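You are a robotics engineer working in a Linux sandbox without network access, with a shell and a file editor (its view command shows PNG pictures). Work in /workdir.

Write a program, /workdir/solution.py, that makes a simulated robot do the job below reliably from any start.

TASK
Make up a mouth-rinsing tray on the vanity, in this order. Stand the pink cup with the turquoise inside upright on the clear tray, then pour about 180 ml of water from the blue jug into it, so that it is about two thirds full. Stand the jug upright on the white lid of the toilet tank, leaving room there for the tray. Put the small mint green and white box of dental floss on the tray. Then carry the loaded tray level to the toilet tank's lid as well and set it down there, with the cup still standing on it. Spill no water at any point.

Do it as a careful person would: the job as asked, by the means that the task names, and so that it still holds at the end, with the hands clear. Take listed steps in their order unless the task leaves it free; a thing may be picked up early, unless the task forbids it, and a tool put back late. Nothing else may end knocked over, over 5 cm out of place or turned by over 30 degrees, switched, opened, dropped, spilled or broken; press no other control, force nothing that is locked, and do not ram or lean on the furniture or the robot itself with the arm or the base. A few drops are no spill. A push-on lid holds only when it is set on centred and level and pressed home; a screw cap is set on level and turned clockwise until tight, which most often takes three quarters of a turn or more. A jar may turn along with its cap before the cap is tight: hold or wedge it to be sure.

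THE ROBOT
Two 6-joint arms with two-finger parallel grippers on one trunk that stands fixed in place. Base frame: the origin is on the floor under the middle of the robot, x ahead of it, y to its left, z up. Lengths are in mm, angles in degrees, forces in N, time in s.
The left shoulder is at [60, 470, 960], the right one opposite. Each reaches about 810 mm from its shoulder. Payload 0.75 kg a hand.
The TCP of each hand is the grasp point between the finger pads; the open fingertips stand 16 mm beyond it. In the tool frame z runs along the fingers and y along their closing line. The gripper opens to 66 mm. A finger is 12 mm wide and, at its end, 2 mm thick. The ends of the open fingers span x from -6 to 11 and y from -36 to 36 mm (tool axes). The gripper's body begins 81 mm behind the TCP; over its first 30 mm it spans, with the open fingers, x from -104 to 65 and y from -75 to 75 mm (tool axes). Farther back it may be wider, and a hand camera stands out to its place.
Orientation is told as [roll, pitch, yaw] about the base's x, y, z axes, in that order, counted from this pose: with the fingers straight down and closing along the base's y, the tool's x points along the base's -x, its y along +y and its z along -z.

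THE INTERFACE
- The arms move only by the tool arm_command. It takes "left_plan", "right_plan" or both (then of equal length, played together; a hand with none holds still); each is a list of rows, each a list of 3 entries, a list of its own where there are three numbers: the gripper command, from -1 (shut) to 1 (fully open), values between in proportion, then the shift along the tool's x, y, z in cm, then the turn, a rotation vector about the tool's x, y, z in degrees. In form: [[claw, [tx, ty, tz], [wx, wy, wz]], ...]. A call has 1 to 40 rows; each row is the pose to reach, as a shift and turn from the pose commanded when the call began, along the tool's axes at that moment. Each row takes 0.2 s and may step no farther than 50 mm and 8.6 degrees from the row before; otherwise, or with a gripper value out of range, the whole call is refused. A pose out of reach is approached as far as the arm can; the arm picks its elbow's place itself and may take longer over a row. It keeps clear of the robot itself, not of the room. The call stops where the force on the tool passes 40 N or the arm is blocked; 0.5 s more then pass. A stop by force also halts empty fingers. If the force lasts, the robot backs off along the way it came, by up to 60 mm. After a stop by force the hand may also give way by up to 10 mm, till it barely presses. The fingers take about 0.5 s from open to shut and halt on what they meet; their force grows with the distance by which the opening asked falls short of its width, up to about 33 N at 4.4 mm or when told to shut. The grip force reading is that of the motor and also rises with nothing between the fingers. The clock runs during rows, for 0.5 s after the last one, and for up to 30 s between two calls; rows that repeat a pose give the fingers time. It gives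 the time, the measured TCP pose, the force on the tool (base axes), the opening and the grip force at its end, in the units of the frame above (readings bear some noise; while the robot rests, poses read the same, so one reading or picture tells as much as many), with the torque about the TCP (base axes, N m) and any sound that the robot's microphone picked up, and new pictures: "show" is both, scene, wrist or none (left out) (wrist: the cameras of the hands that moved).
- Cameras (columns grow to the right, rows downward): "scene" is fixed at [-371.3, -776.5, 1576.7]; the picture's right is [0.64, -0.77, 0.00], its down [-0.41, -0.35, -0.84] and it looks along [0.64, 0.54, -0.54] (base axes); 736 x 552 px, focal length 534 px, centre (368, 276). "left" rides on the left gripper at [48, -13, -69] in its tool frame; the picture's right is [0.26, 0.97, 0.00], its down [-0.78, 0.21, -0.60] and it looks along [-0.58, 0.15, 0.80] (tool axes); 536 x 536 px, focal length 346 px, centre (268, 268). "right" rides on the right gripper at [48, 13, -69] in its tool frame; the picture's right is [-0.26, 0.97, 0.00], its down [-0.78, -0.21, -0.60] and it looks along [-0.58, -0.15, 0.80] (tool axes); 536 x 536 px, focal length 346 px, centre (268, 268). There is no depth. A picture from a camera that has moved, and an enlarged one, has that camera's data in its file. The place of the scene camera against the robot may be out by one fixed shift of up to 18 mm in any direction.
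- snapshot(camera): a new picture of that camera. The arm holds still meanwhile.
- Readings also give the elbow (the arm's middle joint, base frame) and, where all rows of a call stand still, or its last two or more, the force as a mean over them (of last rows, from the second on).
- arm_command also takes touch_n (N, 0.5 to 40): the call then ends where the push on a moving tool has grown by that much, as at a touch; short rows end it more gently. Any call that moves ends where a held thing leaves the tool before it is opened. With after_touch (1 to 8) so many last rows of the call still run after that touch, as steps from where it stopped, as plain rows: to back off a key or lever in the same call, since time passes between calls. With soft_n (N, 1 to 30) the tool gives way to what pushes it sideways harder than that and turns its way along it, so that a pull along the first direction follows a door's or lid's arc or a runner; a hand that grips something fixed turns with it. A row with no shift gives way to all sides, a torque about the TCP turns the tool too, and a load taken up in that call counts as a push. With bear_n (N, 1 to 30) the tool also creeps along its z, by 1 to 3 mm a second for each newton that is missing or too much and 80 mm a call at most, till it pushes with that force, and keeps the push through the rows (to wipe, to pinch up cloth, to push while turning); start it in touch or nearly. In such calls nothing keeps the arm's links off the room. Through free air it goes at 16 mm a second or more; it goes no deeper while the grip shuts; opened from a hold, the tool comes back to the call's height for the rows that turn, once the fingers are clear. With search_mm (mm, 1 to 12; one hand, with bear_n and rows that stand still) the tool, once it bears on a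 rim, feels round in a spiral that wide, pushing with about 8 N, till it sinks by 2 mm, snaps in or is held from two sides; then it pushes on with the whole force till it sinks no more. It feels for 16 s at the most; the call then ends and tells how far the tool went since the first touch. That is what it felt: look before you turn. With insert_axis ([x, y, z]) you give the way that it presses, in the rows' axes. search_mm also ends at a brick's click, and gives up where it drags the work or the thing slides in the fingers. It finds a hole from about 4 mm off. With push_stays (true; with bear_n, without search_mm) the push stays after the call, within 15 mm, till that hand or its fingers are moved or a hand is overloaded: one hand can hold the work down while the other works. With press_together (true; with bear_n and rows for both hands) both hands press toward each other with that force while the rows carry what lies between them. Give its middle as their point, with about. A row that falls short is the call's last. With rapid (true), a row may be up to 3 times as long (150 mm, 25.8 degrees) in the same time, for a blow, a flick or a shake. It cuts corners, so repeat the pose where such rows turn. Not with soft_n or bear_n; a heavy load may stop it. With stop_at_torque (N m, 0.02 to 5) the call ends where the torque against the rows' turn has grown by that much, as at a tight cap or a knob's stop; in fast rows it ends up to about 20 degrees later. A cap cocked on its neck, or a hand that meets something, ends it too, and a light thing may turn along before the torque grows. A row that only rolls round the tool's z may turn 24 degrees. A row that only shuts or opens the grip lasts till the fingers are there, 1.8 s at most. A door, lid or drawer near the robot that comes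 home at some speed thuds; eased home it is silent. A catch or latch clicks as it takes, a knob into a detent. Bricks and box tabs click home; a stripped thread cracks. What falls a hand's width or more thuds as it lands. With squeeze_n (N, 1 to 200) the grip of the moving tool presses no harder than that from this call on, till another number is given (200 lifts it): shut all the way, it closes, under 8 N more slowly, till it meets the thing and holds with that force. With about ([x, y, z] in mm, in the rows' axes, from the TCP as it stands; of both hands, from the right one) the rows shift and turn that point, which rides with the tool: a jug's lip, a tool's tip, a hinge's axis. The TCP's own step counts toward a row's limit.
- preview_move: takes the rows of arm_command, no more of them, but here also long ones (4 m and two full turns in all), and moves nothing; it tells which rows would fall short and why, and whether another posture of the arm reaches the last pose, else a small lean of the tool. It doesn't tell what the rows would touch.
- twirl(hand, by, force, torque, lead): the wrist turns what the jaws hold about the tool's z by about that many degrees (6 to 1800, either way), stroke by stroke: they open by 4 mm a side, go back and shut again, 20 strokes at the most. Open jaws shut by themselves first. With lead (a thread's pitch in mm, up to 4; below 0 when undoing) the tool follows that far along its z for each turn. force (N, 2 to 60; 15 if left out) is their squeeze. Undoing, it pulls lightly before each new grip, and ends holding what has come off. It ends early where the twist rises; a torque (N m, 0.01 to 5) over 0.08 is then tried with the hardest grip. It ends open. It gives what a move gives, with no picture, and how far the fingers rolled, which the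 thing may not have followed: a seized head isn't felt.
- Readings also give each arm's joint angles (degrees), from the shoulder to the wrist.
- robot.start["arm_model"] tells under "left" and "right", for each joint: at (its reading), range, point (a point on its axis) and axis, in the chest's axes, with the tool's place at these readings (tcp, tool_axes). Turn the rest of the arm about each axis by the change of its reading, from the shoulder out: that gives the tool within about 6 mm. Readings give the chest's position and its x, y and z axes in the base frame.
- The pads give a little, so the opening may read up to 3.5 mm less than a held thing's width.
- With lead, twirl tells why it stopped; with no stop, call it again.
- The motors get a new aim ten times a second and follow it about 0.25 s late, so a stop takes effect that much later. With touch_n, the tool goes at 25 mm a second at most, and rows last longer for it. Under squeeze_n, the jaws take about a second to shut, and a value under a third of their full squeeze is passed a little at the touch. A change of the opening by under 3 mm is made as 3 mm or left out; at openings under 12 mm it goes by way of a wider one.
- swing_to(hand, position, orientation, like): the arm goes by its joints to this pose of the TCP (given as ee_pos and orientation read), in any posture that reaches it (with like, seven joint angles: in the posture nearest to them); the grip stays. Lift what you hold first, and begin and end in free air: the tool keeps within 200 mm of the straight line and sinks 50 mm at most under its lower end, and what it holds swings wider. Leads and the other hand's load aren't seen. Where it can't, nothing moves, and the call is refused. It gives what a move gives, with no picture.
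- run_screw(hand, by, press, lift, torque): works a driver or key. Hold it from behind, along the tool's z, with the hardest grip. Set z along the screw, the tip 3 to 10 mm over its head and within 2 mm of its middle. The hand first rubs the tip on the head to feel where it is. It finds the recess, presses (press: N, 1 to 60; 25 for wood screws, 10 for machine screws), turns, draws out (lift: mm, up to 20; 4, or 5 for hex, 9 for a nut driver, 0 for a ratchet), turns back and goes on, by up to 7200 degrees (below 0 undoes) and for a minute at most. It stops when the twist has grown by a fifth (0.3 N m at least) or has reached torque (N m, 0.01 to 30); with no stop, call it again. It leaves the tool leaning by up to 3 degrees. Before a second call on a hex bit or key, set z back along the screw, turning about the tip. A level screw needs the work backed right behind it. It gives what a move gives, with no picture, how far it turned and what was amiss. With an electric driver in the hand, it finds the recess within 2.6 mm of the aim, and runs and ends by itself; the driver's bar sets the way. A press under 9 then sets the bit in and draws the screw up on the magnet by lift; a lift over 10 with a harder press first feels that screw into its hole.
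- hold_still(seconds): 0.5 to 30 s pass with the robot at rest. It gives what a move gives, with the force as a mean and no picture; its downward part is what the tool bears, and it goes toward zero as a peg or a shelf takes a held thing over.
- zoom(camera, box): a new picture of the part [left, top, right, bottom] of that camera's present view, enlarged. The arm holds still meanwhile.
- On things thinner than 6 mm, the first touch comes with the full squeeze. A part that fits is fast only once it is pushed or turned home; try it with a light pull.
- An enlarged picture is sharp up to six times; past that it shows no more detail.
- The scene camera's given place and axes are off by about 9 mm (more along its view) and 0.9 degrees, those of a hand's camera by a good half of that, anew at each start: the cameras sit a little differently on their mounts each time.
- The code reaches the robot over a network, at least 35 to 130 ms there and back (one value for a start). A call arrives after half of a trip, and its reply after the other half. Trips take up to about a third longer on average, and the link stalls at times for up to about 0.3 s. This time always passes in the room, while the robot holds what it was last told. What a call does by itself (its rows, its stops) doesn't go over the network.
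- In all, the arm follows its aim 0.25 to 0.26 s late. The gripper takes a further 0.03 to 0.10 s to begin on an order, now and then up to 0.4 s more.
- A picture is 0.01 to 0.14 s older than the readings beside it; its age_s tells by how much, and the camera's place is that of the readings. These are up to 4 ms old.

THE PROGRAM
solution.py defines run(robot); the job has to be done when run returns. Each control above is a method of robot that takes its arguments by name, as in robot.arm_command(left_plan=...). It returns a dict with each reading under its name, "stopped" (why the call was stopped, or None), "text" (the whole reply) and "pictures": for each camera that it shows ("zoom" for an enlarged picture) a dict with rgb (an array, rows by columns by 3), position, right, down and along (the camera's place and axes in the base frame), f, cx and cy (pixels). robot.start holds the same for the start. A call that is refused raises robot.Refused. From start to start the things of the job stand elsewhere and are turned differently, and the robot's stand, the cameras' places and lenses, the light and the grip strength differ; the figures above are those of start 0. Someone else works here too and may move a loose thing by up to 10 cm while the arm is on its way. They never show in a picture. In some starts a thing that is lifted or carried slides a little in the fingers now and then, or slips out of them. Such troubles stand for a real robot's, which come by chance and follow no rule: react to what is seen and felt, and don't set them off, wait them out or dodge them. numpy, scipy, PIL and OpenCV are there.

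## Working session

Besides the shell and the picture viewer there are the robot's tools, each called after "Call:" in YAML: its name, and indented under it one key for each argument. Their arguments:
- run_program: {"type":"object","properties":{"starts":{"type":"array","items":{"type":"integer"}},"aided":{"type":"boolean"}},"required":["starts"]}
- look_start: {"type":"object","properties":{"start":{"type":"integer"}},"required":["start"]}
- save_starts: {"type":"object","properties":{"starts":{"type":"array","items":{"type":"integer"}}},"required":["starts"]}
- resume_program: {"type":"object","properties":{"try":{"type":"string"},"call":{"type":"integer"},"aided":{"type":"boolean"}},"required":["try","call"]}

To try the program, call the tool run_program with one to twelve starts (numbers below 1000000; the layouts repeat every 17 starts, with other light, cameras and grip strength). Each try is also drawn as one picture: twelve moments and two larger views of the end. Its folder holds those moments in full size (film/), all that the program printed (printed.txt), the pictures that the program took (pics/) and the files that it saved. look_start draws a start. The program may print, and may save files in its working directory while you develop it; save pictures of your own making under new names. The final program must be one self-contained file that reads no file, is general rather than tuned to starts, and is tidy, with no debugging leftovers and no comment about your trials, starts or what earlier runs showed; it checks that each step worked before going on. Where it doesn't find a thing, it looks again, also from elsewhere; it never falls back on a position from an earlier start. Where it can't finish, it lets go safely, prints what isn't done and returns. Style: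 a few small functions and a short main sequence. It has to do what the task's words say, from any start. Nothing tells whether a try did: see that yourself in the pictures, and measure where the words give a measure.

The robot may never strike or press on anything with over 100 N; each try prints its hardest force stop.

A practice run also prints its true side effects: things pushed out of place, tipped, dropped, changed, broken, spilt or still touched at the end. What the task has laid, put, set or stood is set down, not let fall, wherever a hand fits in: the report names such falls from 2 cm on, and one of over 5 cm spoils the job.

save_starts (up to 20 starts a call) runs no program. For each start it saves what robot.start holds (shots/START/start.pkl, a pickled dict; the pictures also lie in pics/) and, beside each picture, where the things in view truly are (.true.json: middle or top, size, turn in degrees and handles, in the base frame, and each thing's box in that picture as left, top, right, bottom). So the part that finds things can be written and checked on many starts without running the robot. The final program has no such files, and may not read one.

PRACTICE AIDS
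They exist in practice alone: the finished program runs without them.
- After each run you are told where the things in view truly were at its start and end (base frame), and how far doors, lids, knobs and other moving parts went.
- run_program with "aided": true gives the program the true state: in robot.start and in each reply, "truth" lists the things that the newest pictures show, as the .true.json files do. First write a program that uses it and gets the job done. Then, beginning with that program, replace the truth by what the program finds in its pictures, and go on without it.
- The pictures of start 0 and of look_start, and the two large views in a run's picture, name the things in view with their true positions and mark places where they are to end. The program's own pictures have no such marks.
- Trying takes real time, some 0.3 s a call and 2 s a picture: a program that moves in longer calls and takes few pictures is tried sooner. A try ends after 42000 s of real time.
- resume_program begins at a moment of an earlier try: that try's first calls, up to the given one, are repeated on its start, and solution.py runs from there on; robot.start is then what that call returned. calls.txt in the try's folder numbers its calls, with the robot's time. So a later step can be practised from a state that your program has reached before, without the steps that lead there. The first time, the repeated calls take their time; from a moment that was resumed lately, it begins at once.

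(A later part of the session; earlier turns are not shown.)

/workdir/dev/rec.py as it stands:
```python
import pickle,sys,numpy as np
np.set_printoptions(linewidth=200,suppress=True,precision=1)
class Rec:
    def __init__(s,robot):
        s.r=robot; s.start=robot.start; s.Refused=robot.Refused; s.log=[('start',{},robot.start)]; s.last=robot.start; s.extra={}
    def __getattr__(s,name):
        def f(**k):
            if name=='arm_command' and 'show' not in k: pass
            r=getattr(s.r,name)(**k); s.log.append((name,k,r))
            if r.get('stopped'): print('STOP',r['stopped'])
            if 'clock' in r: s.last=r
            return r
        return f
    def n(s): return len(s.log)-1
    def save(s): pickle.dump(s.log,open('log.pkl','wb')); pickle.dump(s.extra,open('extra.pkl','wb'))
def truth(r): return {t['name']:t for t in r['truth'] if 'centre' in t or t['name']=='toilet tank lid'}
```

Call:
resume_program:
  try: "031_start101"
  call: 87
  aided: true

```text
start 101: the program crashed; ended at 304 s after 1 calls; force stops 0; side effects: none; picture: runs/033_start101/film.png
truly, at the start (base frame, mm): rinsing cup middle [267.0, 216.0, 825.0], turned 76.0 degrees; clear tray top [330.0, 30.0, 783.0], turned 0.0 degrees; bath jug middle [500.0, 30.0, 843.0], turned 180.0 degrees; toilet tank lid top [676.0, -443.0, 720.0], turned -90.0 degrees; dental floss box middle [349.0, 117.0, 798.0], turned -148.0 degrees; clear tray middle [330.0, 30.0, 794.0], turned 0.0 degrees; floss box lid middle [349.0, 117.0, 822.0], turned to -0.0 degrees (shut 0.0, open 140.0); argan oil bottle cap middle [666.0, -58.0, 941.0], turned -90.0 degrees; aloe gel bottle cap middle [702.0, -69.0, 967.0], turned -90.0 degrees; nail remover bottle cap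 middle [656.0, 31.0, 906.0], turned -90.0 degrees; tea tree oil bottle cap middle [670.0, -14.0, 924.0], turned -90.0 degrees
truly, at the end (base frame, mm): rinsing cup middle [366.0, 34.0, 829.0], turned 16.0 degrees; clear tray top [330.0, 30.0, 783.0], turned 0.0 degrees; bath jug middle [500.0, 30.0, 843.0], turned 180.0 degrees; toilet tank lid top [676.0, -443.0, 720.0], turned -90.0 degrees; dental floss box middle [349.0, 117.0, 798.0], turned -148.0 degrees; clear tray middle [330.0, 30.0, 794.0], turned 0.0 degrees; floss box lid middle [349.0, 117.0, 822.0], turned to -0.0 degrees (shut 0.0, open 140.0); nail remover bottle cap middle [656.0, 31.0, 906.0], turned -90.0 degrees; tea tree oil bottle cap middle [670.0, -14.0, 924.0], turned -90.0 degrees; argan oil bottle cap middle [666.0, -58.0, 941.0], turned -90.0 degrees; serum bottle cap middle [687.0, 29.0, 947.0], turned -90.0 degrees; nail remover bottle middle [656.0, 31.0, 847.0], turned -90.0 degrees; face wash tube middle [663.0, 92.0, 869.0], turned -98.0 degrees; tea tree oil bottle middle [670.0, -14.0, 856.0], turned -90.0 degrees; argan oil bottle middle [666.0, -58.0, 872.0], turned -90.0 degrees; aloe gel bottle cap middle [702.0, -69.0, 967.0], turned -90.0 degrees
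truly, parts that move: floss box lid turns from 0 (shut) to 140 (open) degrees: -0 at the start, -0 to -0 on the way, -0 at the end; body mist can button slides from 0 (shut) to 3 (open) mm: -0 at the start, -0 to -0 on the way, -0 at the end; basin cold tap turns from 0 (shut) to 80 (open) degrees: 0 at the start, 0 to 0 on the way, 0 at the end; pop-up drain rod slides from 0 (shut) to 30 (open) mm: -0 at the start, -0 to -0 on the way, -0 at the end; basin hot tap turns from 0 (shut) to 80 (open) degrees: 0 at the start, 0 to 0 on the way, 0 at the end; soap dispenser pump slides from 0 (shut) to 14 (open) mm: -0 at the start, -0 to -0 on the way, -0 at the end; flush lever turns from 0 (shut) to 35 (open) degrees: -0 at the start, -0 to -0 on the way, -0 at the end

Traceback (most recent call last):
  File "solution.py", line 3, in run
    def run(robot): wrap.main(robot,h_hoist.hook,limit=1)
                    ~~~~~~~~~^^^^^^^^^^^^^^^^^^^^^^^^^^^^
  File "/workdir/dev/wrap.py", line 45, in main
    try: lib.run(rb)
         ~~~~~~~^^^^
  File "/workdir/dev/h_hoist.py", line 16, in run
    room.water['jug']=lib.water_in(lib.find(right,room,'jug'),lib.JUG,room.at['jug'])
                                   ~~~~~~~~^^^^^^^^^^^^^^^^^^
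  File "/workdir/runs/033_start101/lib.py", line 905, in find
    views = survey(arm, room, apply(near, points), count + (tries > 0), elevations, distances)
  File "/workdir/runs/033_start101/lib.py", line 893, in survey
    travel(arm, room, poses[nearest])
    ~~~~~~^^^^^^^^^^^^^^^^^^^^^^^^^^^
  File "/workdir/runs/033_start101/lib.py", line 826, in travel
    return arm.follow(path)
           ~~~~~~~~~~^^^^^^
  File "/workdir/runs/033_start101/lib.py", line 220, in follow
    self.send(aims[1:])
    ~~~~~~~~~^^^^^^^^^^
  File "/workdir/dev/h_hoist.py", line 12, in sent
    else: send(arm,aims,**o); arm.opening<60 and tell(arm,'free')
          ~~~~^^^^^^^^^^^^^^
  File "/workdir/runs/033_start101/lib.py", line 203, in send
    self.heard_fall |= "thud" in self.reading["text"]
    ^^^^^^^^^^^^^^^
AttributeError: 'Arm' object has no attribute 'heard_fall'
```

```bash
cd /workdir && ls && cat build.sh && cat solution.py && wc -l src/*.py dev/final.py && cat dev/wrap.py && ls runs* 2>/dev/null | tail -30; df -h . | tail -1
```

```text
__pycache__
build.sh
dev
lib.py
pics
runs
shots
solution.py
src
start0
summ.py
#!/bin/bash
cd /workdir; python3 - <<'P'
import glob
text='\n\n'.join(open(f).read().rstrip('\n')+'\n' for f in sorted(glob.glob('src/*.py')))
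open('lib.py','w').write(text)
open('dev/final.py','w').write(''.join(l for l in text.splitlines(True) if not l.strip().startswith("print('")))
P
import sys; sys.path[:0]=['/workdir/dev']
import wrap,h_hoist
def run(robot): wrap.main(robot,h_hoist.hook,limit=1)
   104 src/a_geometry.py
   200 src/b_arm.py
   215 src/c_sight.py
   196 src/d_find.py
   219 src/e_plan.py
   246 src/f_grip.py
    71 src/g_pour.py
   210 src/h_job.py
  1462 dev/final.py
  2923 total
import sys,os,glob,pickle,time,traceback,builtins
sys.path[:0]=['/workdir','/workdir/dev']
import importlib.util,shutil
from rec import *
NAMES={'cup':'rinsing cup','jug':'bath jug','tray':'clear tray','floss':'dental floss box','tank':'toilet tank lid'}
def main(robot,hook=None,limit=1):
    fails=[0]
    shutil.copy('/workdir/lib.py','lib.py'); sys.path.insert(0,os.getcwd())
    import lib
    rb=Rec(robot); out=open('notes.txt','w',buffering=1); t0=time.time()
    def say(*a,**k): builtins.print(f"[{rb.n()} {rb.last['clock']:.0f}s]",*a,file=out)
    lib.print=say
    start=int(os.getcwd().split('start')[-1].split('_')[0])
    def true_pose(name):
        for n,k,r in rb.log[::-1][:8]:
            for t in r.get('truth',[]):
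                if t['name']==NAMES[name] and ('centre' in t or name=='tank'):
                    c=np.array([*t['centre'][:2],t['foot_top_z'][0]]) if 'centre' in t else np.array(t['top'])
                    if name=='jug': c=c-21*lib.heading(t['yaw'])
                    return c,t['yaw'],t.get('tilt')
    note=lib.Room.note
    def noted(room,name,pose):
        note(room,name,pose); t=true_pose(name)
        say('note',name,pose[:3,3],round(lib.bearing(pose[:,0])),'' if t is None else f"err {pose[:3,3]-t[0]} yaw {lib.wrapped(lib.bearing(pose[:,0])-t[1]+90*(name=='tank')*-1,360 if name=='jug' else 180):.0f} tilt {t[2]}")
    lib.Room.note=noted
    attempt=lib.attempt; rooms=[]
    def tried(robot_,action,*a):
        room=a[-1]
        if len(a)==1:
            for x in(room.left,room.right): x.robot=None
            pickle.dump(room,open(f"/workdir/dev/state/ck_{start}_{rb.last['clock']:.1f}.pkl",'wb'))
            for x in(room.left,room.right): x.robot=rb
        rb.extra['errors']=[room.left.errors,room.right.errors]
        say('STEP',action.__name__,f'real {time.time()-t0:.0f}s')
        ok=attempt(robot_,action,*a)
        fails[0]+=not ok
        if fails[0]>=limit: raise SystemError('dev limit')
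        return ok
    lib.attempt=tried
    if robot.start['clock']>0:
        room=pickle.load(open(min(glob.glob(f"/workdir/dev/state/ck_{start}_*.pkl"),key=lambda f:abs(float(f.split('_')[-1][:-4])-robot.start['clock'])),'rb'))
        for x in(room.left,room.right): x.robot=rb
        R=lib.Room; lib.Room=lambda r:(setattr(lib,'Room',R),room)[1]
    if hook: hook(lib,rb,say)
    try: lib.run(rb)
    except Exception: say(traceback.format_exc()); raise
    finally:
        rb.save(); out.close(); L=open('notes.txt').read().splitlines(); print('\n'.join(l for l in L if 'Trouble' in l or 'one' in l.split(']')[-1][:9]))
023_start15
024_start15
025_start15
026_start25
026_start28
026_start29
026_start31
027_start29
027_start34
027_start35
027_start37
027_start38
027_start40
027_start43
027_start44
028_start44
029_start44
030_start44
031_start101
031_start113
031_start209
031_start311
031_start405
031_start512
031_start618
031_start723
031_start831
031_start947
032_start113
033_start101
/dev/vda        252G  2.3G   79G   3% /
```

```bash
cd /workdir && cat src/a_geometry.py src/b_arm.py
```

```text
"""Make up a mouth-rinsing tray: cup on the tray, water in the cup, jug and tray to the toilet tank.

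Lengths are in mm, angles in degrees, poses are 4 x 4 matrices. The arms are first calibrated
from their own pictures; from then on every pose is a true pose in the room.
"""
import itertools
from dataclasses import dataclass, replace

import cv2
import numpy as np
from scipy.ndimage import gaussian_filter1d, map_coordinates
from scipy.optimize import brentq, least_squares
from scipy.spatial.distance import cdist
from scipy.spatial.transform import Rotation

X, Y, Z = np.eye(3)


class Trouble(Exception):
    """A step cannot be finished."""


# ---------------------------------------------------------------- geometry

def unit(v):
    return np.asarray(v, float) / np.linalg.norm(v)


def turn(vector):
    return cv2.Rodrigues(np.radians(np.asarray(vector, float)))[0]


def turn_vector(rotation):
    return np.degrees(Rotation.from_matrix(rotation).as_rotvec())


def frame(place=(0, 0, 0), rotation=np.eye(3)):
    pose = np.eye(4)
    pose[:3, :3], pose[:3, 3] = rotation, place
    return pose


def inverse(pose):
    return frame(-pose[:3, 3] @ pose[:3, :3], pose[:3, :3].T)


def apply(pose, points):
    return np.asarray(points, float) @ pose[:3, :3].T + pose[:3, 3]


def shifted(pose, by):
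    return frame(by) @ pose


def raised(pose, by):
    return shifted(pose, by * Z)


def backed(pose, by):
    return pose @ frame([0, 0, -by])


def spun(angle):
    return frame(rotation=turn(angle * Z))


def heading(angle):
    return np.array([np.cos(np.radians(angle)), np.sin(np.radians(angle)), 0.0])


def bearing(v):
    return np.degrees(np.arctan2(v[1], v[0]))


def wrapped(angle, period=360):
    return (angle + period / 2) % period - period / 2


def axes(z, x):
    """The rotation with this z axis and its x axis as near to x as can be."""
    z = unit(z)
    x = unit(x - z * (x @ z))
    return np.c_[x, np.cross(z, x), z]


def tilt(pose):
    return np.degrees(np.arccos(np.clip(pose[2, 2], -1, 1)))


def apart(a, b):
    """Horizontal distance between two poses."""
    return np.linalg.norm(a[:2, 3] - b[:2, 3])


def upright(pose, height):
    """The pose stood straight, with its origin at a height."""
    return frame([*pose[:2, 3], height]) @ spun(bearing(pose[:, 0]))


def line(a, b, step, swing):
    """Poses after a up to b, no more than step (mm) and swing (degrees) from each other."""
    shift, twist = b[:3, 3] - a[:3, 3], turn_vector(b[:3, :3] @ a[:3, :3].T)
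    count = int(max(np.linalg.norm(shift) / step, np.linalg.norm(twist) / swing)) + 1
    return [frame(b[:3, 3] - t * shift, turn(-t * twist) @ b[:3, :3]) for t in np.arange(count)[::-1] / count]
# ---------------------------------------------------------------- the arms

# The elbow is kept well bent: a straight arm reads its own friction as a great force, and stops.
JOINT_RANGE = np.array([[-170, 170], [-95, 68], [40, 156], [-170, 170], [12, 123], [-170, 170]])
STRETCHED = 58.0
FRICTION = np.array([0.1, 0.15, 0.25, 0.05, 0.1, 0.0])  # how far each joint trails its command
FLANGE = np.array([[0, 0, 1.0], [0, 1, 0], [-1, 0, 0]])
DOWN = np.diag([-1.0, 1, -1])
# Expected size of an arm's errors: joint zeros, place and lean of its foot, place and turn of its camera.
ERROR_SIZE = np.array([1, 1, 1, 2.5, 2.5, 3, 6, 6, 8, 0.4, 0.4, 6, 6, 6, 0.5, 0.5, 0.5])
OPEN = 66.0


class Arm:
    """One arm: its kinematics with their calibrated errors, and its motions."""

    def __init__(self, robot, side):
        self.robot, self.side, self.reading = robot, side, robot.start
        self.sign = 1 if side == "right" else -1
        self.shoulder = np.array([60.0, -470 * self.sign, 960])
        along = unit([-0.5767, -0.1528 * self.sign, 0.8025])
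        self.mount = frame([48, 13 * self.sign, -69], axes(along, np.array([-0.256 * self.sign, 0.9667, 0])))
        self.errors = np.zeros(len(ERROR_SIZE))
        self.aim = self.read_pose()         # the pose last commanded
        self.goal = self.joints()           # the joint angles last asked for
        self.way = np.zeros(6)              # which way each joint last went
        self.sag, self.drag = np.zeros(6), 0.0      # what has been learnt of the joints' give, and the rising shoulder's
        self.opening = OPEN
        self.hold = None                    # what the fingers hold, and how
        self.heard_fall = False

    def forward(self, q):
        s = self.sign
        upper = turn(s * q[0] * Z) @ turn(q[1] * Y)
        fore = upper @ turn((q[2] - 90) * Y)
        hand = fore @ turn(s * q[3] * X) @ turn(q[4] * Y) @ turn(s * q[5] * X)
        return frame(self.shoulder + upper @ [60, 0, 300] + 300 * fore[:, 0] + 200 * hand[:, 0], hand @ FLANGE)

    def backward(self, pose):
        """Joint angles for a pose or an array of poses; out of reach, the elbow comes out beyond its range."""
        x, y, z = np.moveaxis(pose[..., :3, 3] - 200 * pose[..., :3, 2] - self.shoulder, -1, 0)
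        upper, crook = np.hypot(60, 300), np.arctan2(60, 300)
        span = np.clip(np.sqrt(x * x + y * y + z * z), 10, upper + 299.9)
        swing, lift = np.arctan2(y, x), np.arctan2(np.hypot(x, y), z) - crook
        lift = lift - np.arccos((upper ** 2 + span ** 2 - 300 ** 2) / (2 * upper * span))
        elbow = np.pi + crook - np.arccos((upper ** 2 + 300 ** 2 - span ** 2) / (600 * upper))
        fore = Rotation.from_euler("ZY", np.stack([swing, lift + elbow - np.pi / 2], -1)).as_matrix()
        m = np.swapaxes(fore, -1, -2) @ pose[..., :3, :3] @ FLANGE.T
        q = np.stack([swing, lift, elbow, np.arctan2(m[..., 1, 0], -m[..., 2, 0]),
                      np.arccos(np.clip(m[..., 0, 0], -1, 1)), np.arctan2(m[..., 0, 1], m[..., 0, 2])], -1)
        return np.degrees(q) * [self.sign, 1, 1, self.sign, 1, self.sign]

    def foot(self, errors):
        return frame(self.shoulder + errors[6:9], turn([*errors[9:11], 0])) @ frame(-self.shoulder)

    def lens(self, errors=None):
        """The camera in the tool's frame."""
        errors = self.errors if errors is None else errors
        return frame(self.mount[:3, 3] + errors[11:14], turn(errors[14:]) @ self.mount[:3, :3])

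    def pose_at(self, q, errors=None):
        errors = self.errors if errors is None else errors
        return self.foot(errors) @ self.forward(q + errors[:6])

    def joints_for(self, pose):
        return self.backward(inverse(self.foot(self.errors)) @ pose) - self.errors[:6]

    def leeway(self, pose):
        """By how many degrees the most strained joint is within its range at this pose."""
        q = self.joints_for(pose)
        return np.minimum(q - JOINT_RANGE[:, 0], JOINT_RANGE[:, 1] - q).min(-1)

    def read_pose(self):
        rotation = Rotation.from_euler("xyz", self.reading[self.side + "_orientation"], degrees=True)
        return frame(self.reading[self.side + "_ee_pos"], rotation.as_matrix() @ DOWN)

    def joints(self):
        return self.backward(self.read_pose())

    def pose(self):
        return self.pose_at(self.joints())

    def goal_pose(self):
        return self.pose_at(self.goal)

    def width(self):
        return self.reading[self.side + "_width"]

    def send(self, aims, **options):
        """Play commanded poses as rows, in as many calls as it takes."""
        for first in range(0, len(aims), 40):
            steps = [inverse(self.aim) @ aim for aim in aims[first:first + 40]]
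            rows = [[2 * self.opening / OPEN - 1, (s[:3, 3] / 10).tolist(), turn_vector(s[:3, :3]).tolist()]
                    for s in steps]
            self.reading = self.robot.arm_command(**{self.side + "_plan": rows}, **options)
            self.aim = aims[first + len(rows) - 1]
            self.heard_fall |= "thud" in self.reading["text"]
            if self.reading["stopped"] or "out of reach" in self.reading["text"]:
                self.aim, self.goal, self.drag = self.read_pose(), self.joints(), 0.0
                raise Trouble(f"the {self.side} arm was stopped: {self.reading['stopped'] or 'out of reach'}")

    def follow(self, path, retries=2):
        """Go through a list of joint angles, with sag and friction made up for."""
        aims = [self.aim]
        for q in path:
            self.way = np.clip(self.way + 6 * (q - self.goal), -1, 1)
            if q[2] < STRETCHED:
                self.way[1:3] = self.way[1 + abs(q - self.goal)[1:3].argmax()]
            self.goal = q
            lead = self.sag + FRICTION * self.way
            lead[1] -= (1 - self.way[1]) / 2 * (1.2 + 1.1 * np.sin(np.radians(q[1])) + self.drag)
            aims += line(aims[-1], self.forward(q + lead), 48, 8.4)
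        try:
            self.send(aims[1:])
        except Trouble as trouble:
            if not (retries and self.goal[2] < STRETCHED and "force" in str(trouble)):
                raise
            print('phantom stop', self.goal.round())
            self.follow(path[cdist(path, [self.goal]).argmin():], retries - 1)

    def bent(self, q, shoulder, elbow=0.0, swing=0.0):
        """The pose that a posture comes to as shoulder and elbow bend, while the hand only swings about the upright."""
        rotation = turn(swing * Z) @ self.pose_at(q)[:3, :3]
        wrist = apply(self.pose_at(q + [0, shoulder, elbow, 0, 0, 0]), -200 * Z)
        return frame(wrist + 200 * rotation[:, 2], rotation)

    def in_turns(self, path):
        """The path with shoulder and elbow taking turns, by a higher way, where a stretched arm draws in or out.

        Moving against each other there, they would read their friction as a force that stops the arm.
        """
        def strained(row):
            return row[1][2] < STRETCHED and np.prod((row[1] - row[0])[1:3]) < -2e-3

        def lifted(q, shoulder):
            return self.joints_for(self.bent(q, shoulder - q[1]))

        def ramp(a, b):
            return np.linspace(a, b, 1 + int(np.ceil(abs(b - a))))[1:]

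        rows = []
        for is_strained, pairs in itertools.groupby(zip([self.goal, *path], path), strained):
            starts, ends = zip(*pairs)
            first, last, top = starts[0], ends[-1], min(starts[0][1], ends[-1][1])
            if is_strained:
                ends = ([lifted(first, angle) for angle in ramp(first[1], top)] + [lifted(q, top) for q in ends]
                        + [lifted(last, angle) for angle in ramp(top, last[1])])
            rows += ends
        return rows

    def move(self, *poses, step=25, swing=5):
        """Go along straight lines through the poses, starting and ending gently."""
        corners = [self.goal_pose(), *poses]
        fine = [p for a, b in zip(corners, corners[1:]) for p in line(a, b, step / 8, swing / 8)]
        self.follow(self.in_turns(self.joints_for(np.array(fine)[eased(len(fine))])))

    def miss(self):
        return self.pose()[:3, 3] - self.goal_pose()[:3, 3]

    def learn(self):
        """Take note of how far the joints, moving freely, have stayed off their goal."""
        miss = self.goal - self.joints()
        if self.way[1] < 0:
            self.drag, miss[1] = np.clip(self.drag - miss[1], -1.5, 3 * (self.goal[2] > STRETCHED)), 0
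        self.sag = np.clip(self.sag + 0.9 * miss, -3, 3)

    def settle(self, within=2.0):
        """Take out what the soft joints have left of the way to the goal."""
        for _ in range(5):
            miss = self.goal - self.joints()
            if np.linalg.norm(self.miss()) < within and abs(miss).max() < 0.6 or self.goal[2] < STRETCHED:
                break
            self.learn()
            self.way[:3] = np.where(abs(miss) > 0.12, np.sign(miss), self.way)[:3]
            self.follow([self.goal])

    def relax(self):
        """Stop pushing and lifting: the goal becomes the pose that the arm has got to."""
        self.goal, self.way, self.sag, self.drag = self.joints(), np.zeros(6), np.zeros(6), 0.0
        self.follow([self.goal])

    def grip(self, opening, squeeze=200):
        """Set the fingers and return the width that they came to."""
        self.opening = opening
        self.send([self.aim] * 5, squeeze_n=squeeze)
        return self.width()

    def look(self):
        picture = self.robot.snapshot(camera=self.side)["pictures"][self.side]
        return View(picture, self.pose() @ self.lens(), self.joints())


def eased(count):
    """Indices into count fine steps, up to eight at a time, with a slow start and end."""
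    done, pace, indices = 0, 0, []
    while done < count:
        pace = int(min(pace + 2, 8, max(1, 1.5 * np.sqrt(count - done)), count - done))
        done += pace
        indices.append(done - 1)
    return indices
```

```bash
cd /workdir && cat src/c_sight.py src/d_find.py
```

```text
# ---------------------------------------------------------------- the things

VANITY_TOP = 780.0          # the room's frame is tied to the top of the vanity
VANITY = frame([400, 130, VANITY_TOP])      # about its middle
AROUND = np.array([heading(a) for a in np.arange(0, 360, 5.0)])


def ring(radius, height):
    return radius * AROUND + height * Z


class Vessel:
    """A round, tapering vessel with a rim. Its frame has its origin under the middle of its foot."""

    def __init__(self, name, foot, top, rim, height, bevel, hues, inside):
        self.name, self.foot, self.top, self.rim, self.height, self.hues = name, foot, top, rim, height, hues
        self.inside = inside            # inner radius at the bottom and at the top, and the bottom's height
        self.parts = [np.vstack([ring(foot - bevel, 0), ring(foot, bevel), ring(top, height - 4)]),
                      np.vstack([ring(rim, height - 3), ring(rim, height)])]
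        self.points = np.vstack([ring(foot + (rim - foot) * t, height * t)[::4] for t in np.linspace(0, 1, 4)])
        self.flare = np.degrees(np.arctan2(top - foot, height - 4))


CUP = Vessel("cup", 26.8, 37.3, 38.3, 90, 0.1, [(175, 203), (325, 360)], (25.0, 35.8, 3))
JUG = Vessel("jug", 44.7, 55.6, 59.3, 125, 2.3, [(197, 228)], (42.5, 53.5, 3))
VESSELS = {"cup": CUP, "jug": JUG}


# ---------------------------------------------------------------- seeing

LOOSE = (20, 20, 15, 6, 6, 0.01)            # how far a fit may shift and turn a thing
STANDING = (20, 20, 2, 0.1, 0.1, 0.01)


class View:
    """A picture with its camera's pose and the joint angles that it was taken at."""

    def __init__(self, picture, camera, joints=None):
        self.camera, self.joints, self.focal = camera, joints, picture["f"]
        self.centre = np.array([picture["cx"], picture["cy"]]) - 0.5
        rgb = picture["rgb"].astype(np.float32)
        pale = rgb[(np.ptp(rgb, axis=2) < 0.2 * rgb.max(2)) & (rgb.max(2) > 110)]
        white = np.median(pale, axis=0) if len(pale) > 2000 else np.ones(3, np.float32)
        self.rgb = rgb * (white.mean() / white)
        self.hsv = cv2.cvtColor(cv2.GaussianBlur(self.rgb, (0, 0), 0.7), cv2.COLOR_RGB2HSV)
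        self.dark = (self.hsv[..., 2] < 60) & (self.hsv[..., 2] * self.hsv[..., 1] < 16)

    def project(self, points):
        local = apply(inverse(self.camera), points)
        return self.centre + self.focal * local[..., :2] / np.maximum(local[..., 2:], 1)

    def onto(self, pixels, height):
        """Where the pixels' rays meet a level plane."""
        rays = np.c_[(pixels - self.centre) / self.focal, np.ones(len(pixels))] @ self.camera[:3, :3].T
        return self.camera[:3, 3] + rays * (height - self.camera[2, 3]) / rays[:, 2:]

    def coloured(self, hues):
        hue, saturation, value = np.moveaxis(self.hsv, 2, 0)
        return np.any([(hue >= a) & (hue <= b) for a, b in hues], axis=0) & (saturation > 0.27) & (value > 30)

    def evidence(self, hues):
        """Per pixel: 1 where it has one of the hues, -1 where it has not, 0 where it is too dark to tell."""
        return np.where(self.coloured(hues), 1.0, np.where(self.dark, 0.0, -1.0))


def sample(image, pixels, outside=0.0, order=1):
    return map_coordinates(image, [pixels[..., 1], pixels[..., 0]], order=order, cval=outside, output=float)


def outline(view, parts):
    """Points on the silhouette of a union of convex parts, and their outward normals in the picture."""
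    hulls, found = [], []
    for corners in parts:
        pixels = view.project(corners)
        order = cv2.convexHull(pixels.astype(np.float32), returnPoints=False)[:, 0]
        order = np.r_[order, order[0]]
        sides = np.diff(pixels[order], axis=0)
        lengths = np.linalg.norm(sides, axis=1) + 1e-9
        hulls.append((corners[order], pixels[order[:-1]], sides[:, ::-1] * [1, -1] / lengths[:, None], lengths))
    for corners, _, normals, lengths in hulls:
        ends = np.r_[0, np.cumsum(lengths)]
        marks = np.linspace(0, ends[-1], int(np.clip(ends[-1] / 4, 24, 300)), endpoint=False)
        points = np.stack([np.interp(marks, ends, c) for c in corners.T], axis=1)
        pixels, free = view.project(points), np.ones(len(marks), bool)
        for other, starts, others_normals, _ in hulls:
            if other is not corners:
                free &= ((pixels[:, None] - starts) * others_normals).sum(2).max(1) > 1
        found.append((points[free], normals[np.searchsorted(ends, marks, "right") - 1][free]))
    return np.vstack([f[0] for f in found]), np.vstack([f[1] for f in found])


def edges(view, paint, pixels, normals, reach):
    """Where the paint ends along each normal. Returns the offsets, which were found, which could be seen."""
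    offsets = np.arange(-reach - 2, reach + 2.1, 0.5)
    probes = pixels[:, None] + normals[:, None] * offsets[:, None]
    fall = -2 * gaussian_filter1d(sample(paint, probes), 1.6, axis=1, order=1)
    rows, best = np.arange(len(pixels)), np.clip(fall.argmax(1), 1, len(offsets) - 2)
    before, peak, after = (fall[rows, best + k] for k in (-1, 0, 1))
    at = offsets[best] + 0.25 * (before - after) / np.minimum(before - 2 * peak + after, -1e-6)
    hidden = sample(view.dark, probes, outside=1, order=0) > 0
    seen = ~(hidden & ((abs(offsets) <= 2) | (abs(offsets - at[:, None]) <= 2.5))).any(1)
    return at, seen & (peak > 5) & (abs(at) < reach), seen


def fit_outline(view, paint, parts, pose, slack, reaches=(14, 10, 6, 4, 3, 3)):
    """Fit a pose to a silhouette. slack: how far it may shift and turn along its own axes.

    Returns the pose, the information matrix of those six freedoms and the share of the outline that fits.
    """
    start, prior, moved = pose, np.diag(1 / np.square(slack)), np.zeros(6)
    for reach in reaches:
        points, normals = outline(view, [apply(pose, part) for part in parts])
        pixels = view.project(points)
        at, found, seen = edges(view, paint, pixels, normals, reach)
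        local = apply(inverse(pose), points)
        nudges = [frame(0.01 * d[:3], turn(0.01 * d[3:])) for d in np.eye(6)]
        slopes = np.stack([((view.project(apply(pose @ n, local)) - pixels) * normals).sum(1) for n in nudges], 1) * 100
        step = np.zeros(6)
        for _ in range(6):
            weights = found / (1 + ((at - slopes @ step) / (reach / 5)) ** 2) / (reach / 3) ** 2
            information = slopes.T @ (slopes * weights[:, None]) + prior
            step = np.linalg.solve(information, slopes.T @ (weights * at) - prior @ moved)
        moved += step
        pose = start @ frame(moved[:3], turn(moved[3:]))
    fitting = found & (abs(at - slopes @ step) < 1)
    return pose, information, fitting.sum() / max(seen.sum(), np.clip(0.35 * len(seen), 20, 50))


def vessel_paint(view, vessel):
    red, green, blue = np.moveaxis(view.rgb, 2, 0)
    return np.maximum(blue - red, 0) if vessel is JUG else abs(green - red)


def best_place(view, evidence, parts, places):
    """The one of the places where the shape has its colour just inside its silhouette and not outside."""
    best, best_score = None, 0.15
    mouth = parts[-1][::9] * [0.8, 0.8, 1]
    for cell in np.unique(places // 100, axis=0):
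        near = places[(places // 100 == cell).all(1)]
        near = near[sample(evidence, view.project(near[:, None] + mouth), order=0).mean(1) > 0]
        if len(near) == 0 or apply(inverse(view.camera), near.mean(0) + mouth.mean(0))[2] < 90:
            continue
        points, normals = outline(view, [part + near.mean(0) for part in parts])
        pixels = view.project(points[::3] + (near - near.mean(0))[:, None])
        inner, outer = (sample(evidence, pixels + k * normals[::3], order=0) for k in (-5, 5))
        scores = np.minimum(inner, -outer).mean(1) + 0.2 * inner.mean(1)
        if scores.max() > best_score:
            best, best_score = near[scores.argmax()], scores.max()
    return best


def sight_vessel(view, vessel, near=VANITY, span=370, slack=LOOSE):
    """The pose and information matrix of a vessel that stands within span of the pose near, or None."""
    steps = np.arange(-span, span + 1, min(5, span / 10))
    places = near[:3, 3] + np.array([[x, y, 0] for x in steps for y in steps])
    for place in (best_place(view, view.evidence(vessel.hues), vessel.parts, places), near[:3, 3]):
        if place is not None:
            pose, information, share = fit_outline(view, vessel_paint(view, vessel), vessel.parts, frame(place), slack)
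            if share > 0.6:
                return pose, information
    return None


# ---------------------------------------------------------------- calibration

FINGER_CORNERS = np.array([[7.5, -33.7, 17.2], [7.5, 33.7, 17.2]])    # of the open fingers, in the tool's frame


def finger_corners(arm, views):
    """The pixels of the two fingers' corners, from what stays dark in all views."""
    dark = (np.max([v.rgb.max(2) for v in views], axis=0) < 110).astype(np.uint8)
    labels = cv2.connectedComponents(dark)[1]
    ways = [(0.3, -0.95), (-0.68, -0.73)] if arm.side == "right" else [(0.68, -0.73), (-0.3, -0.95)]
    corners = []
    for border, way in zip((labels[240:400, 0], labels[240:400, -1]), ways):
        rows, columns = np.nonzero(labels == np.bincount(border[border > 0], minlength=1).argmax())
        pixels = np.c_[columns, rows]
        corners.append(pixels[(pixels @ way).argmax()])
    return np.array(corners, float)


def calibrate(arms, views):
    """Fit the arms' errors to their views of the standing cup and jug. Returns the typical misfit."""
    sightings = []
    for (k, arm), (j, vessel) in itertools.product(enumerate(arms), enumerate((CUP, JUG))):
        for view in views[arm.side]:
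            if found := sight_vessel(view, vessel):
                spread = np.linalg.inv(found[1])[:5, :5] + np.diag([0.3, 0.3, 0.3, 0.1, 0.1]) ** 2
                sightings.append((k, j, view.joints, inverse(view.camera) @ found[0], found[0][:2, 3],
                                  np.linalg.cholesky(np.linalg.inv(spread)).T))
    if any(sum(s[:2] == key for s in sightings) < 2 for key in itertools.product((0, 1), (0, 1))):
        return np.inf
    corners = [finger_corners(arm, views[arm.side]) for arm in arms]
    lens = views["left"][0]

    def misfits(values):
        places, errors = values[:4].reshape(2, 2), values[4:].reshape(2, -1)
        rows = []
        for k, j, joints, seen, _, weight in sightings:
            back = inverse(arms[k].pose_at(joints, errors[k]) @ arms[k].lens(errors[k]) @ seen)
            rows.append(weight @ np.r_[apply(back, [*places[j], VANITY_TOP]), np.degrees([-back[1, 2], back[0, 2]])])
        for arm, error, pixels in zip(arms, errors, corners):
            local = apply(inverse(arm.lens(error)), FINGER_CORNERS)
            rows += [(lens.centre + lens.focal * local[:, :2] / local[:, 2:] - pixels).ravel() / 1.5, error / ERROR_SIZE]
        return np.concatenate(rows)

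    places = [np.median([s[4] for s in sightings if s[1] == j], axis=0) for j in (0, 1)]
    values = np.concatenate(places + [arm.errors for arm in arms])
    for loss in ("soft_l1", "cauchy"):
        values = least_squares(misfits, values, loss=loss, f_scale=2.5, max_nfev=30).x
    for arm, errors in zip(arms, values[4:].reshape(2, -1)):
        arm.errors = errors
        for view in views[arm.side]:
            view.camera = arm.pose_at(view.joints) @ arm.lens()
    return np.percentile(np.linalg.norm(misfits(values)[:5 * len(sightings)].reshape(-1, 5), axis=1), 85)
# ---------------------------------------------------------------- telling where things stand

TRAY_SIZE, TRAY_FLOOR = np.array([200.0, 105, 28]), 4.0
TANK_SIZE, TANK_TOP = np.array([222.0, 520]), 720.0
FLOSS_SIZE = np.array([42.0, 18, 48])
MINT = [(140, 174)]
HANDLE = np.array([[r, 0, 117] for r in range(66, 90, 4)] + [[87, 0, z] for z in range(45, 117, 6)], float)


def slab(length, width, corner, low, high):
    """Corner points of a box whose upright edges are rounded."""
    flat = corner * AROUND[1::3] + np.sign(AROUND[1::3]) * [length / 2 - corner, width / 2 - corner, 0]
    return np.vstack([flat + low * Z, flat + high * Z])


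FLOSS_LID = np.vstack([slab(31 + 2 * out, 7 + 2 * out, out, 41.3 - up, 42.7 + up)
                       for out, up in 5.25 * AROUND[0:19:6, :2]])


def grid(length, width, height):
    return np.array([[x * length, y * width, height] for x in np.linspace(-0.5, 0.5, 7) for y in np.linspace(-0.5, 0.5, 7)])


def from_above(view, image, middle, span, scale):
    """An image laid out on the level plane through middle, scale mm to the cell, x across and y down."""
    steps = scale * np.arange(-round(span / scale), round(span / scale) + 1)
    points = middle + steps[None, :, None] * X + steps[:, None, None] * Y
    return sample(image, view.project(points)).astype(np.float32)


def edge_fields(view, layer, middle, span, scale):
    """Seen from above: which way lines run (as a doubled angle), and which way the layer's image rises."""
    fine = from_above(view, view.hsv[..., 2], middle, span, scale / 2)
    down, across = np.gradient(cv2.GaussianBlur(fine, (0, 0), 0.7) - cv2.GaussianBlur(fine, (0, 0), 3))
    moments = cv2.GaussianBlur(np.dstack([across ** 2 - down ** 2, 2 * across * down, across ** 2 + down ** 2]), (0, 0), 2)
    lines = (moments[..., :2] / (moments[..., 2:] + 0.12))[::2, ::2]
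    image, usable = (from_above(view, a, middle, span, scale) for a in layer(view))
    slopes = 4 * np.dstack(np.gradient(cv2.GaussianBlur(image, (0, 0), 1.4))[::-1])
    weights = cv2.erode(usable, np.ones((7, 7))) / np.hypot(np.linalg.norm(slopes, axis=2), 1)
    return np.dstack([lines, slopes * weights[..., None]])


def find_rectangle(views, layer, middle, span, size, yaws, scale):
    """The level rectangle within span of middle that has a line along each side, and stands out inside of these.

    layer: gives an image of a view in which it stands out, and the part to go by. Returns a pose and a score.
    """
    reach = scale * round((span + np.hypot(*size) / 2) / scale + 8)
    fields = [edge_fields(view, layer, middle, reach, scale) for view in views]
    count, best = len(fields[0]), (-np.inf,)
    half = np.round(np.asarray(size) / 2 / scale).astype(int)
    within = np.hypot(*(np.mgrid[:count, :count] - count // 2)) * scale <= span
    for yaw in yaws:
        spin, total = cv2.getRotationMatrix2D((count // 2, count // 2), yaw, 1), 1.0 * within
        turned = np.array([cv2.warpAffine(field, spin, (count, count)) for field in fields])
        for k in range(4):
            out, twice = (heading(n * (yaw + 90 * k))[:2].astype(np.float32) for n in (1, 2))
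            edge = (np.maximum(turned[..., :2] @ twice, 0) ** 2 * (0.15 - turned[..., 2:] @ out)).mean(0)
            side = cv2.blur(np.rot90(edge, k).copy(), (1, int(0.8 * half[1 - k % 2]) * 2 + 1))
            total *= (np.rot90(np.roll(side, -half[k % 2], 1), -k).clip(0) + 0.01) ** 0.25
        row, column = np.unravel_index(total.argmax(), total.shape)
        if total[row, column] > best[0]:
            offset = (np.array([column, row, count // 2]) - count // 2) * scale
            best = total[row, column], frame(middle, turn(yaw * Z)) @ frame(offset)
    return best[1], best[0]


def tint_layer(view):
    """How greenish the pale parts of a view are: the clear tray shows by its tint."""
    tint = np.log(view.rgb[..., 1].clip(20) / view.rgb[..., 0].clip(20)).clip(-0.1, 0.1)
    return tint / 0.015, (view.hsv[..., 2] > 100) & (view.hsv[..., 1] < 0.25)


def bright_layer(view):
    fingers = cv2.morphologyEx(view.dark.astype(np.uint8), cv2.MORPH_OPEN, np.ones((9, 9)))
    return np.log(view.hsv[..., 2].clip(20)) / 0.1, 1 - fingers


def sight_tray(views, near, span):
    rim, yaws = raised(near, TRAY_SIZE[2]), np.arange(-90, 90, 2.0)
    for reach, scale in ((span, 2.0), (6, 0.8)):
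        rim, score = find_rectangle(views, tint_layer, rim[:3, 3], reach, TRAY_SIZE[:2], yaws, scale)
        yaws = bearing(rim[:, 0]) + np.arange(-2, 2.1, 0.4)
        print('tray score', score)
    return raised(rim, -TRAY_SIZE[2]) if score > 0.15 else None


def sight_tank(views, near, span):
    edge, score = find_rectangle(views, bright_layer, near[:3, 3] - 5 * Z, span, TANK_SIZE, range(-10, 11), 2.5)
    print('tank score', score)
    return raised(edge, 5) if score > 0.2 else None


def sight_floss(view, near, span):
    """The pose of the foot of the standing floss box, by its mint green lid, or None."""
    paint = np.maximum(view.rgb[..., 1] - view.rgb[..., 0], 0)
    count, labels, stats, _ = cv2.connectedComponentsWithStats(view.coloured(MINT).astype(np.uint8))
    for label in sorted(range(1, count), key=lambda k: -stats[k, cv2.CC_STAT_AREA])[:8]:
        points = view.onto(np.argwhere(labels == label)[:, ::-1], near[2, 3] + FLOSS_SIZE[2] - 4)[:, :2]
        if len(points) < 80 or np.linalg.norm(points.mean(0) - near[:2, 3]) > span + 10:
            continue
        spread, ways = np.linalg.eigh(np.cov(points.T))
        if 8 ** 2 < spread[1] < 18 ** 2:
            guess = frame([*points.mean(0), near[2, 3]], turn(bearing(ways[:, 1]) * Z))
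            pose, _, share = fit_outline(view, paint, [FLOSS_LID], guess, (8, 8, 2, 0.1, 0.1, 20), (8, 6, 4, 3, 3))
            if share > 0.7:
                return pose
    return None


def handle_bearing(views, jug):
    """Which way the standing jug's handle points."""
    bearings = np.arange(-180, 180, 2.0)
    points = np.array([HANDLE @ turn(b * Z).T for b in bearings]) + jug[:3, 3]
    votes = 0
    for view in views:
        evidence = view.evidence(JUG.hues)
        body = view.project(apply(jug, np.vstack(JUG.parts))).astype(np.int32)
        cv2.fillConvexPoly(evidence, cv2.convexHull(body), 0)
        votes += sample(evidence, view.project(points)).mean(1)
    return bearings[gaussian_filter1d(votes, 1, mode="wrap").argmax()]


def sight(name, views, near, span):
    """The pose of a thing that stands within span of the pose near, or None."""
    if name in ("tray", "tank"):
        return (sight_tray if name == "tray" else sight_tank)(views, near, span)
    if name == "floss":
        poses = [pose for view in views if (pose := sight_floss(view, near, span)) is not None]
    else:
        poses = [found[0] for view in views if (found := sight_vessel(view, VESSELS[name], near, span, STANDING))]
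    if not poses:
        return None
    place = frame([*np.median(poses, axis=0)[:2, 3], near[2, 3]])
    yaw = bearing(near[:, 0])
    if name == "floss":
        yaw += wrapped(bearing(poses[-1][:, 0]) - yaw, 180)
    elif name == "jug" and len(views) > 1:
        yaw = handle_bearing(views, place)
    return place @ spun(yaw)


def is_there(name, view, pose):
    """Whether a view from close by has a thing's colour inside its outline at a pose, and not outside."""
    parts, hues = ([FLOSS_LID], MINT) if name == "floss" else (VESSELS[name].parts, VESSELS[name].hues)
    points, normals = outline(view, [apply(pose, part) for part in parts])
    inner, outer = (sample(view.evidence(hues), view.project(points) + k * normals, order=0) for k in (-14, 14))
    print('there', name, [(np.minimum(inner, -outer) == k).sum() for k in (1, 0, -1)])
    return np.minimum(inner, -outer).mean() > -0.03


# ---------------------------------------------------------------- measuring water

def bore(vessel, height):
    bottom, top, floor = vessel.inside
    return np.interp(height, (floor, vessel.height), (bottom, top))


def volume(vessel, level):
    """The water (ml) in an upright vessel that is filled to a level."""
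    heights = np.linspace(vessel.inside[2], level, 100)
    return np.pi * np.mean(bore(vessel, heights) ** 2) * np.ptp(heights) / 1000


def capacity(angle):
    """The water (ml) that the jug keeps when it is tipped by an angle."""
    heights = np.linspace(JUG.inside[2], JUG.height, 100)
    radii = bore(JUG, heights)
    chord = np.clip((radii[-1] - (JUG.height - heights) / np.tan(np.radians(angle))) / radii, -1, 1)
    return np.mean(radii ** 2 * (np.arccos(chord) - chord * np.sqrt(1 - chord ** 2))) * np.ptp(heights) / 1000


def brim_angle(water):
    """How far the jug is tipped when this much water just reaches its lip."""
    return brentq(lambda angle: capacity(angle) - np.clip(water, 1, 850), 1, 89)


def water_line(view, vessel, pose):
    """The height at which the far inner wall of a vessel turns grey, or None if it shows no such line."""
    heights = np.arange(vessel.height - 6, 20, -0.25)
    wall = bore(vessel, heights)[:, None, None] * AROUND + heights[:, None, None] * Z
    eye = apply(inverse(pose), view.camera[:3, 3])
    mouth = wall + (eye - wall) * (vessel.height - wall[..., 2:]) / (eye[2] - wall[..., 2:])
    open_to_view = np.linalg.norm(mouth[..., :2], axis=2) < vessel.inside[1] - 3
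    grey = (view.rgb[..., 0] + 3) / (view.rgb.max(2) + 10)
    steps = 10 * gaussian_filter1d(sample(grey, view.project(apply(pose, wall))), 4, axis=0, order=1)
    scores = (steps.clip(-0.15, 0.15) * open_to_view).sum(1) / np.maximum(open_to_view.sum(1), 14)
    print('level', vessel.name, heights[scores.argmax()], scores.max().round(3), np.sort(scores[abs(heights - heights[scores.argmax()]) > 4])[-1].round(3))
    return heights[scores.argmax()] if scores.max() > 0.06 else None


def water_in(views, vessel, near):
    """The water (ml) in a standing vessel, or None."""
    lines = [water_line(view, vessel, found[0]) for view in views if (found := sight_vessel(view, vessel, near, 20))]
    lines = [height for height in lines if height is not None]
    return volume(vessel, np.median(lines)) if lines else None
```

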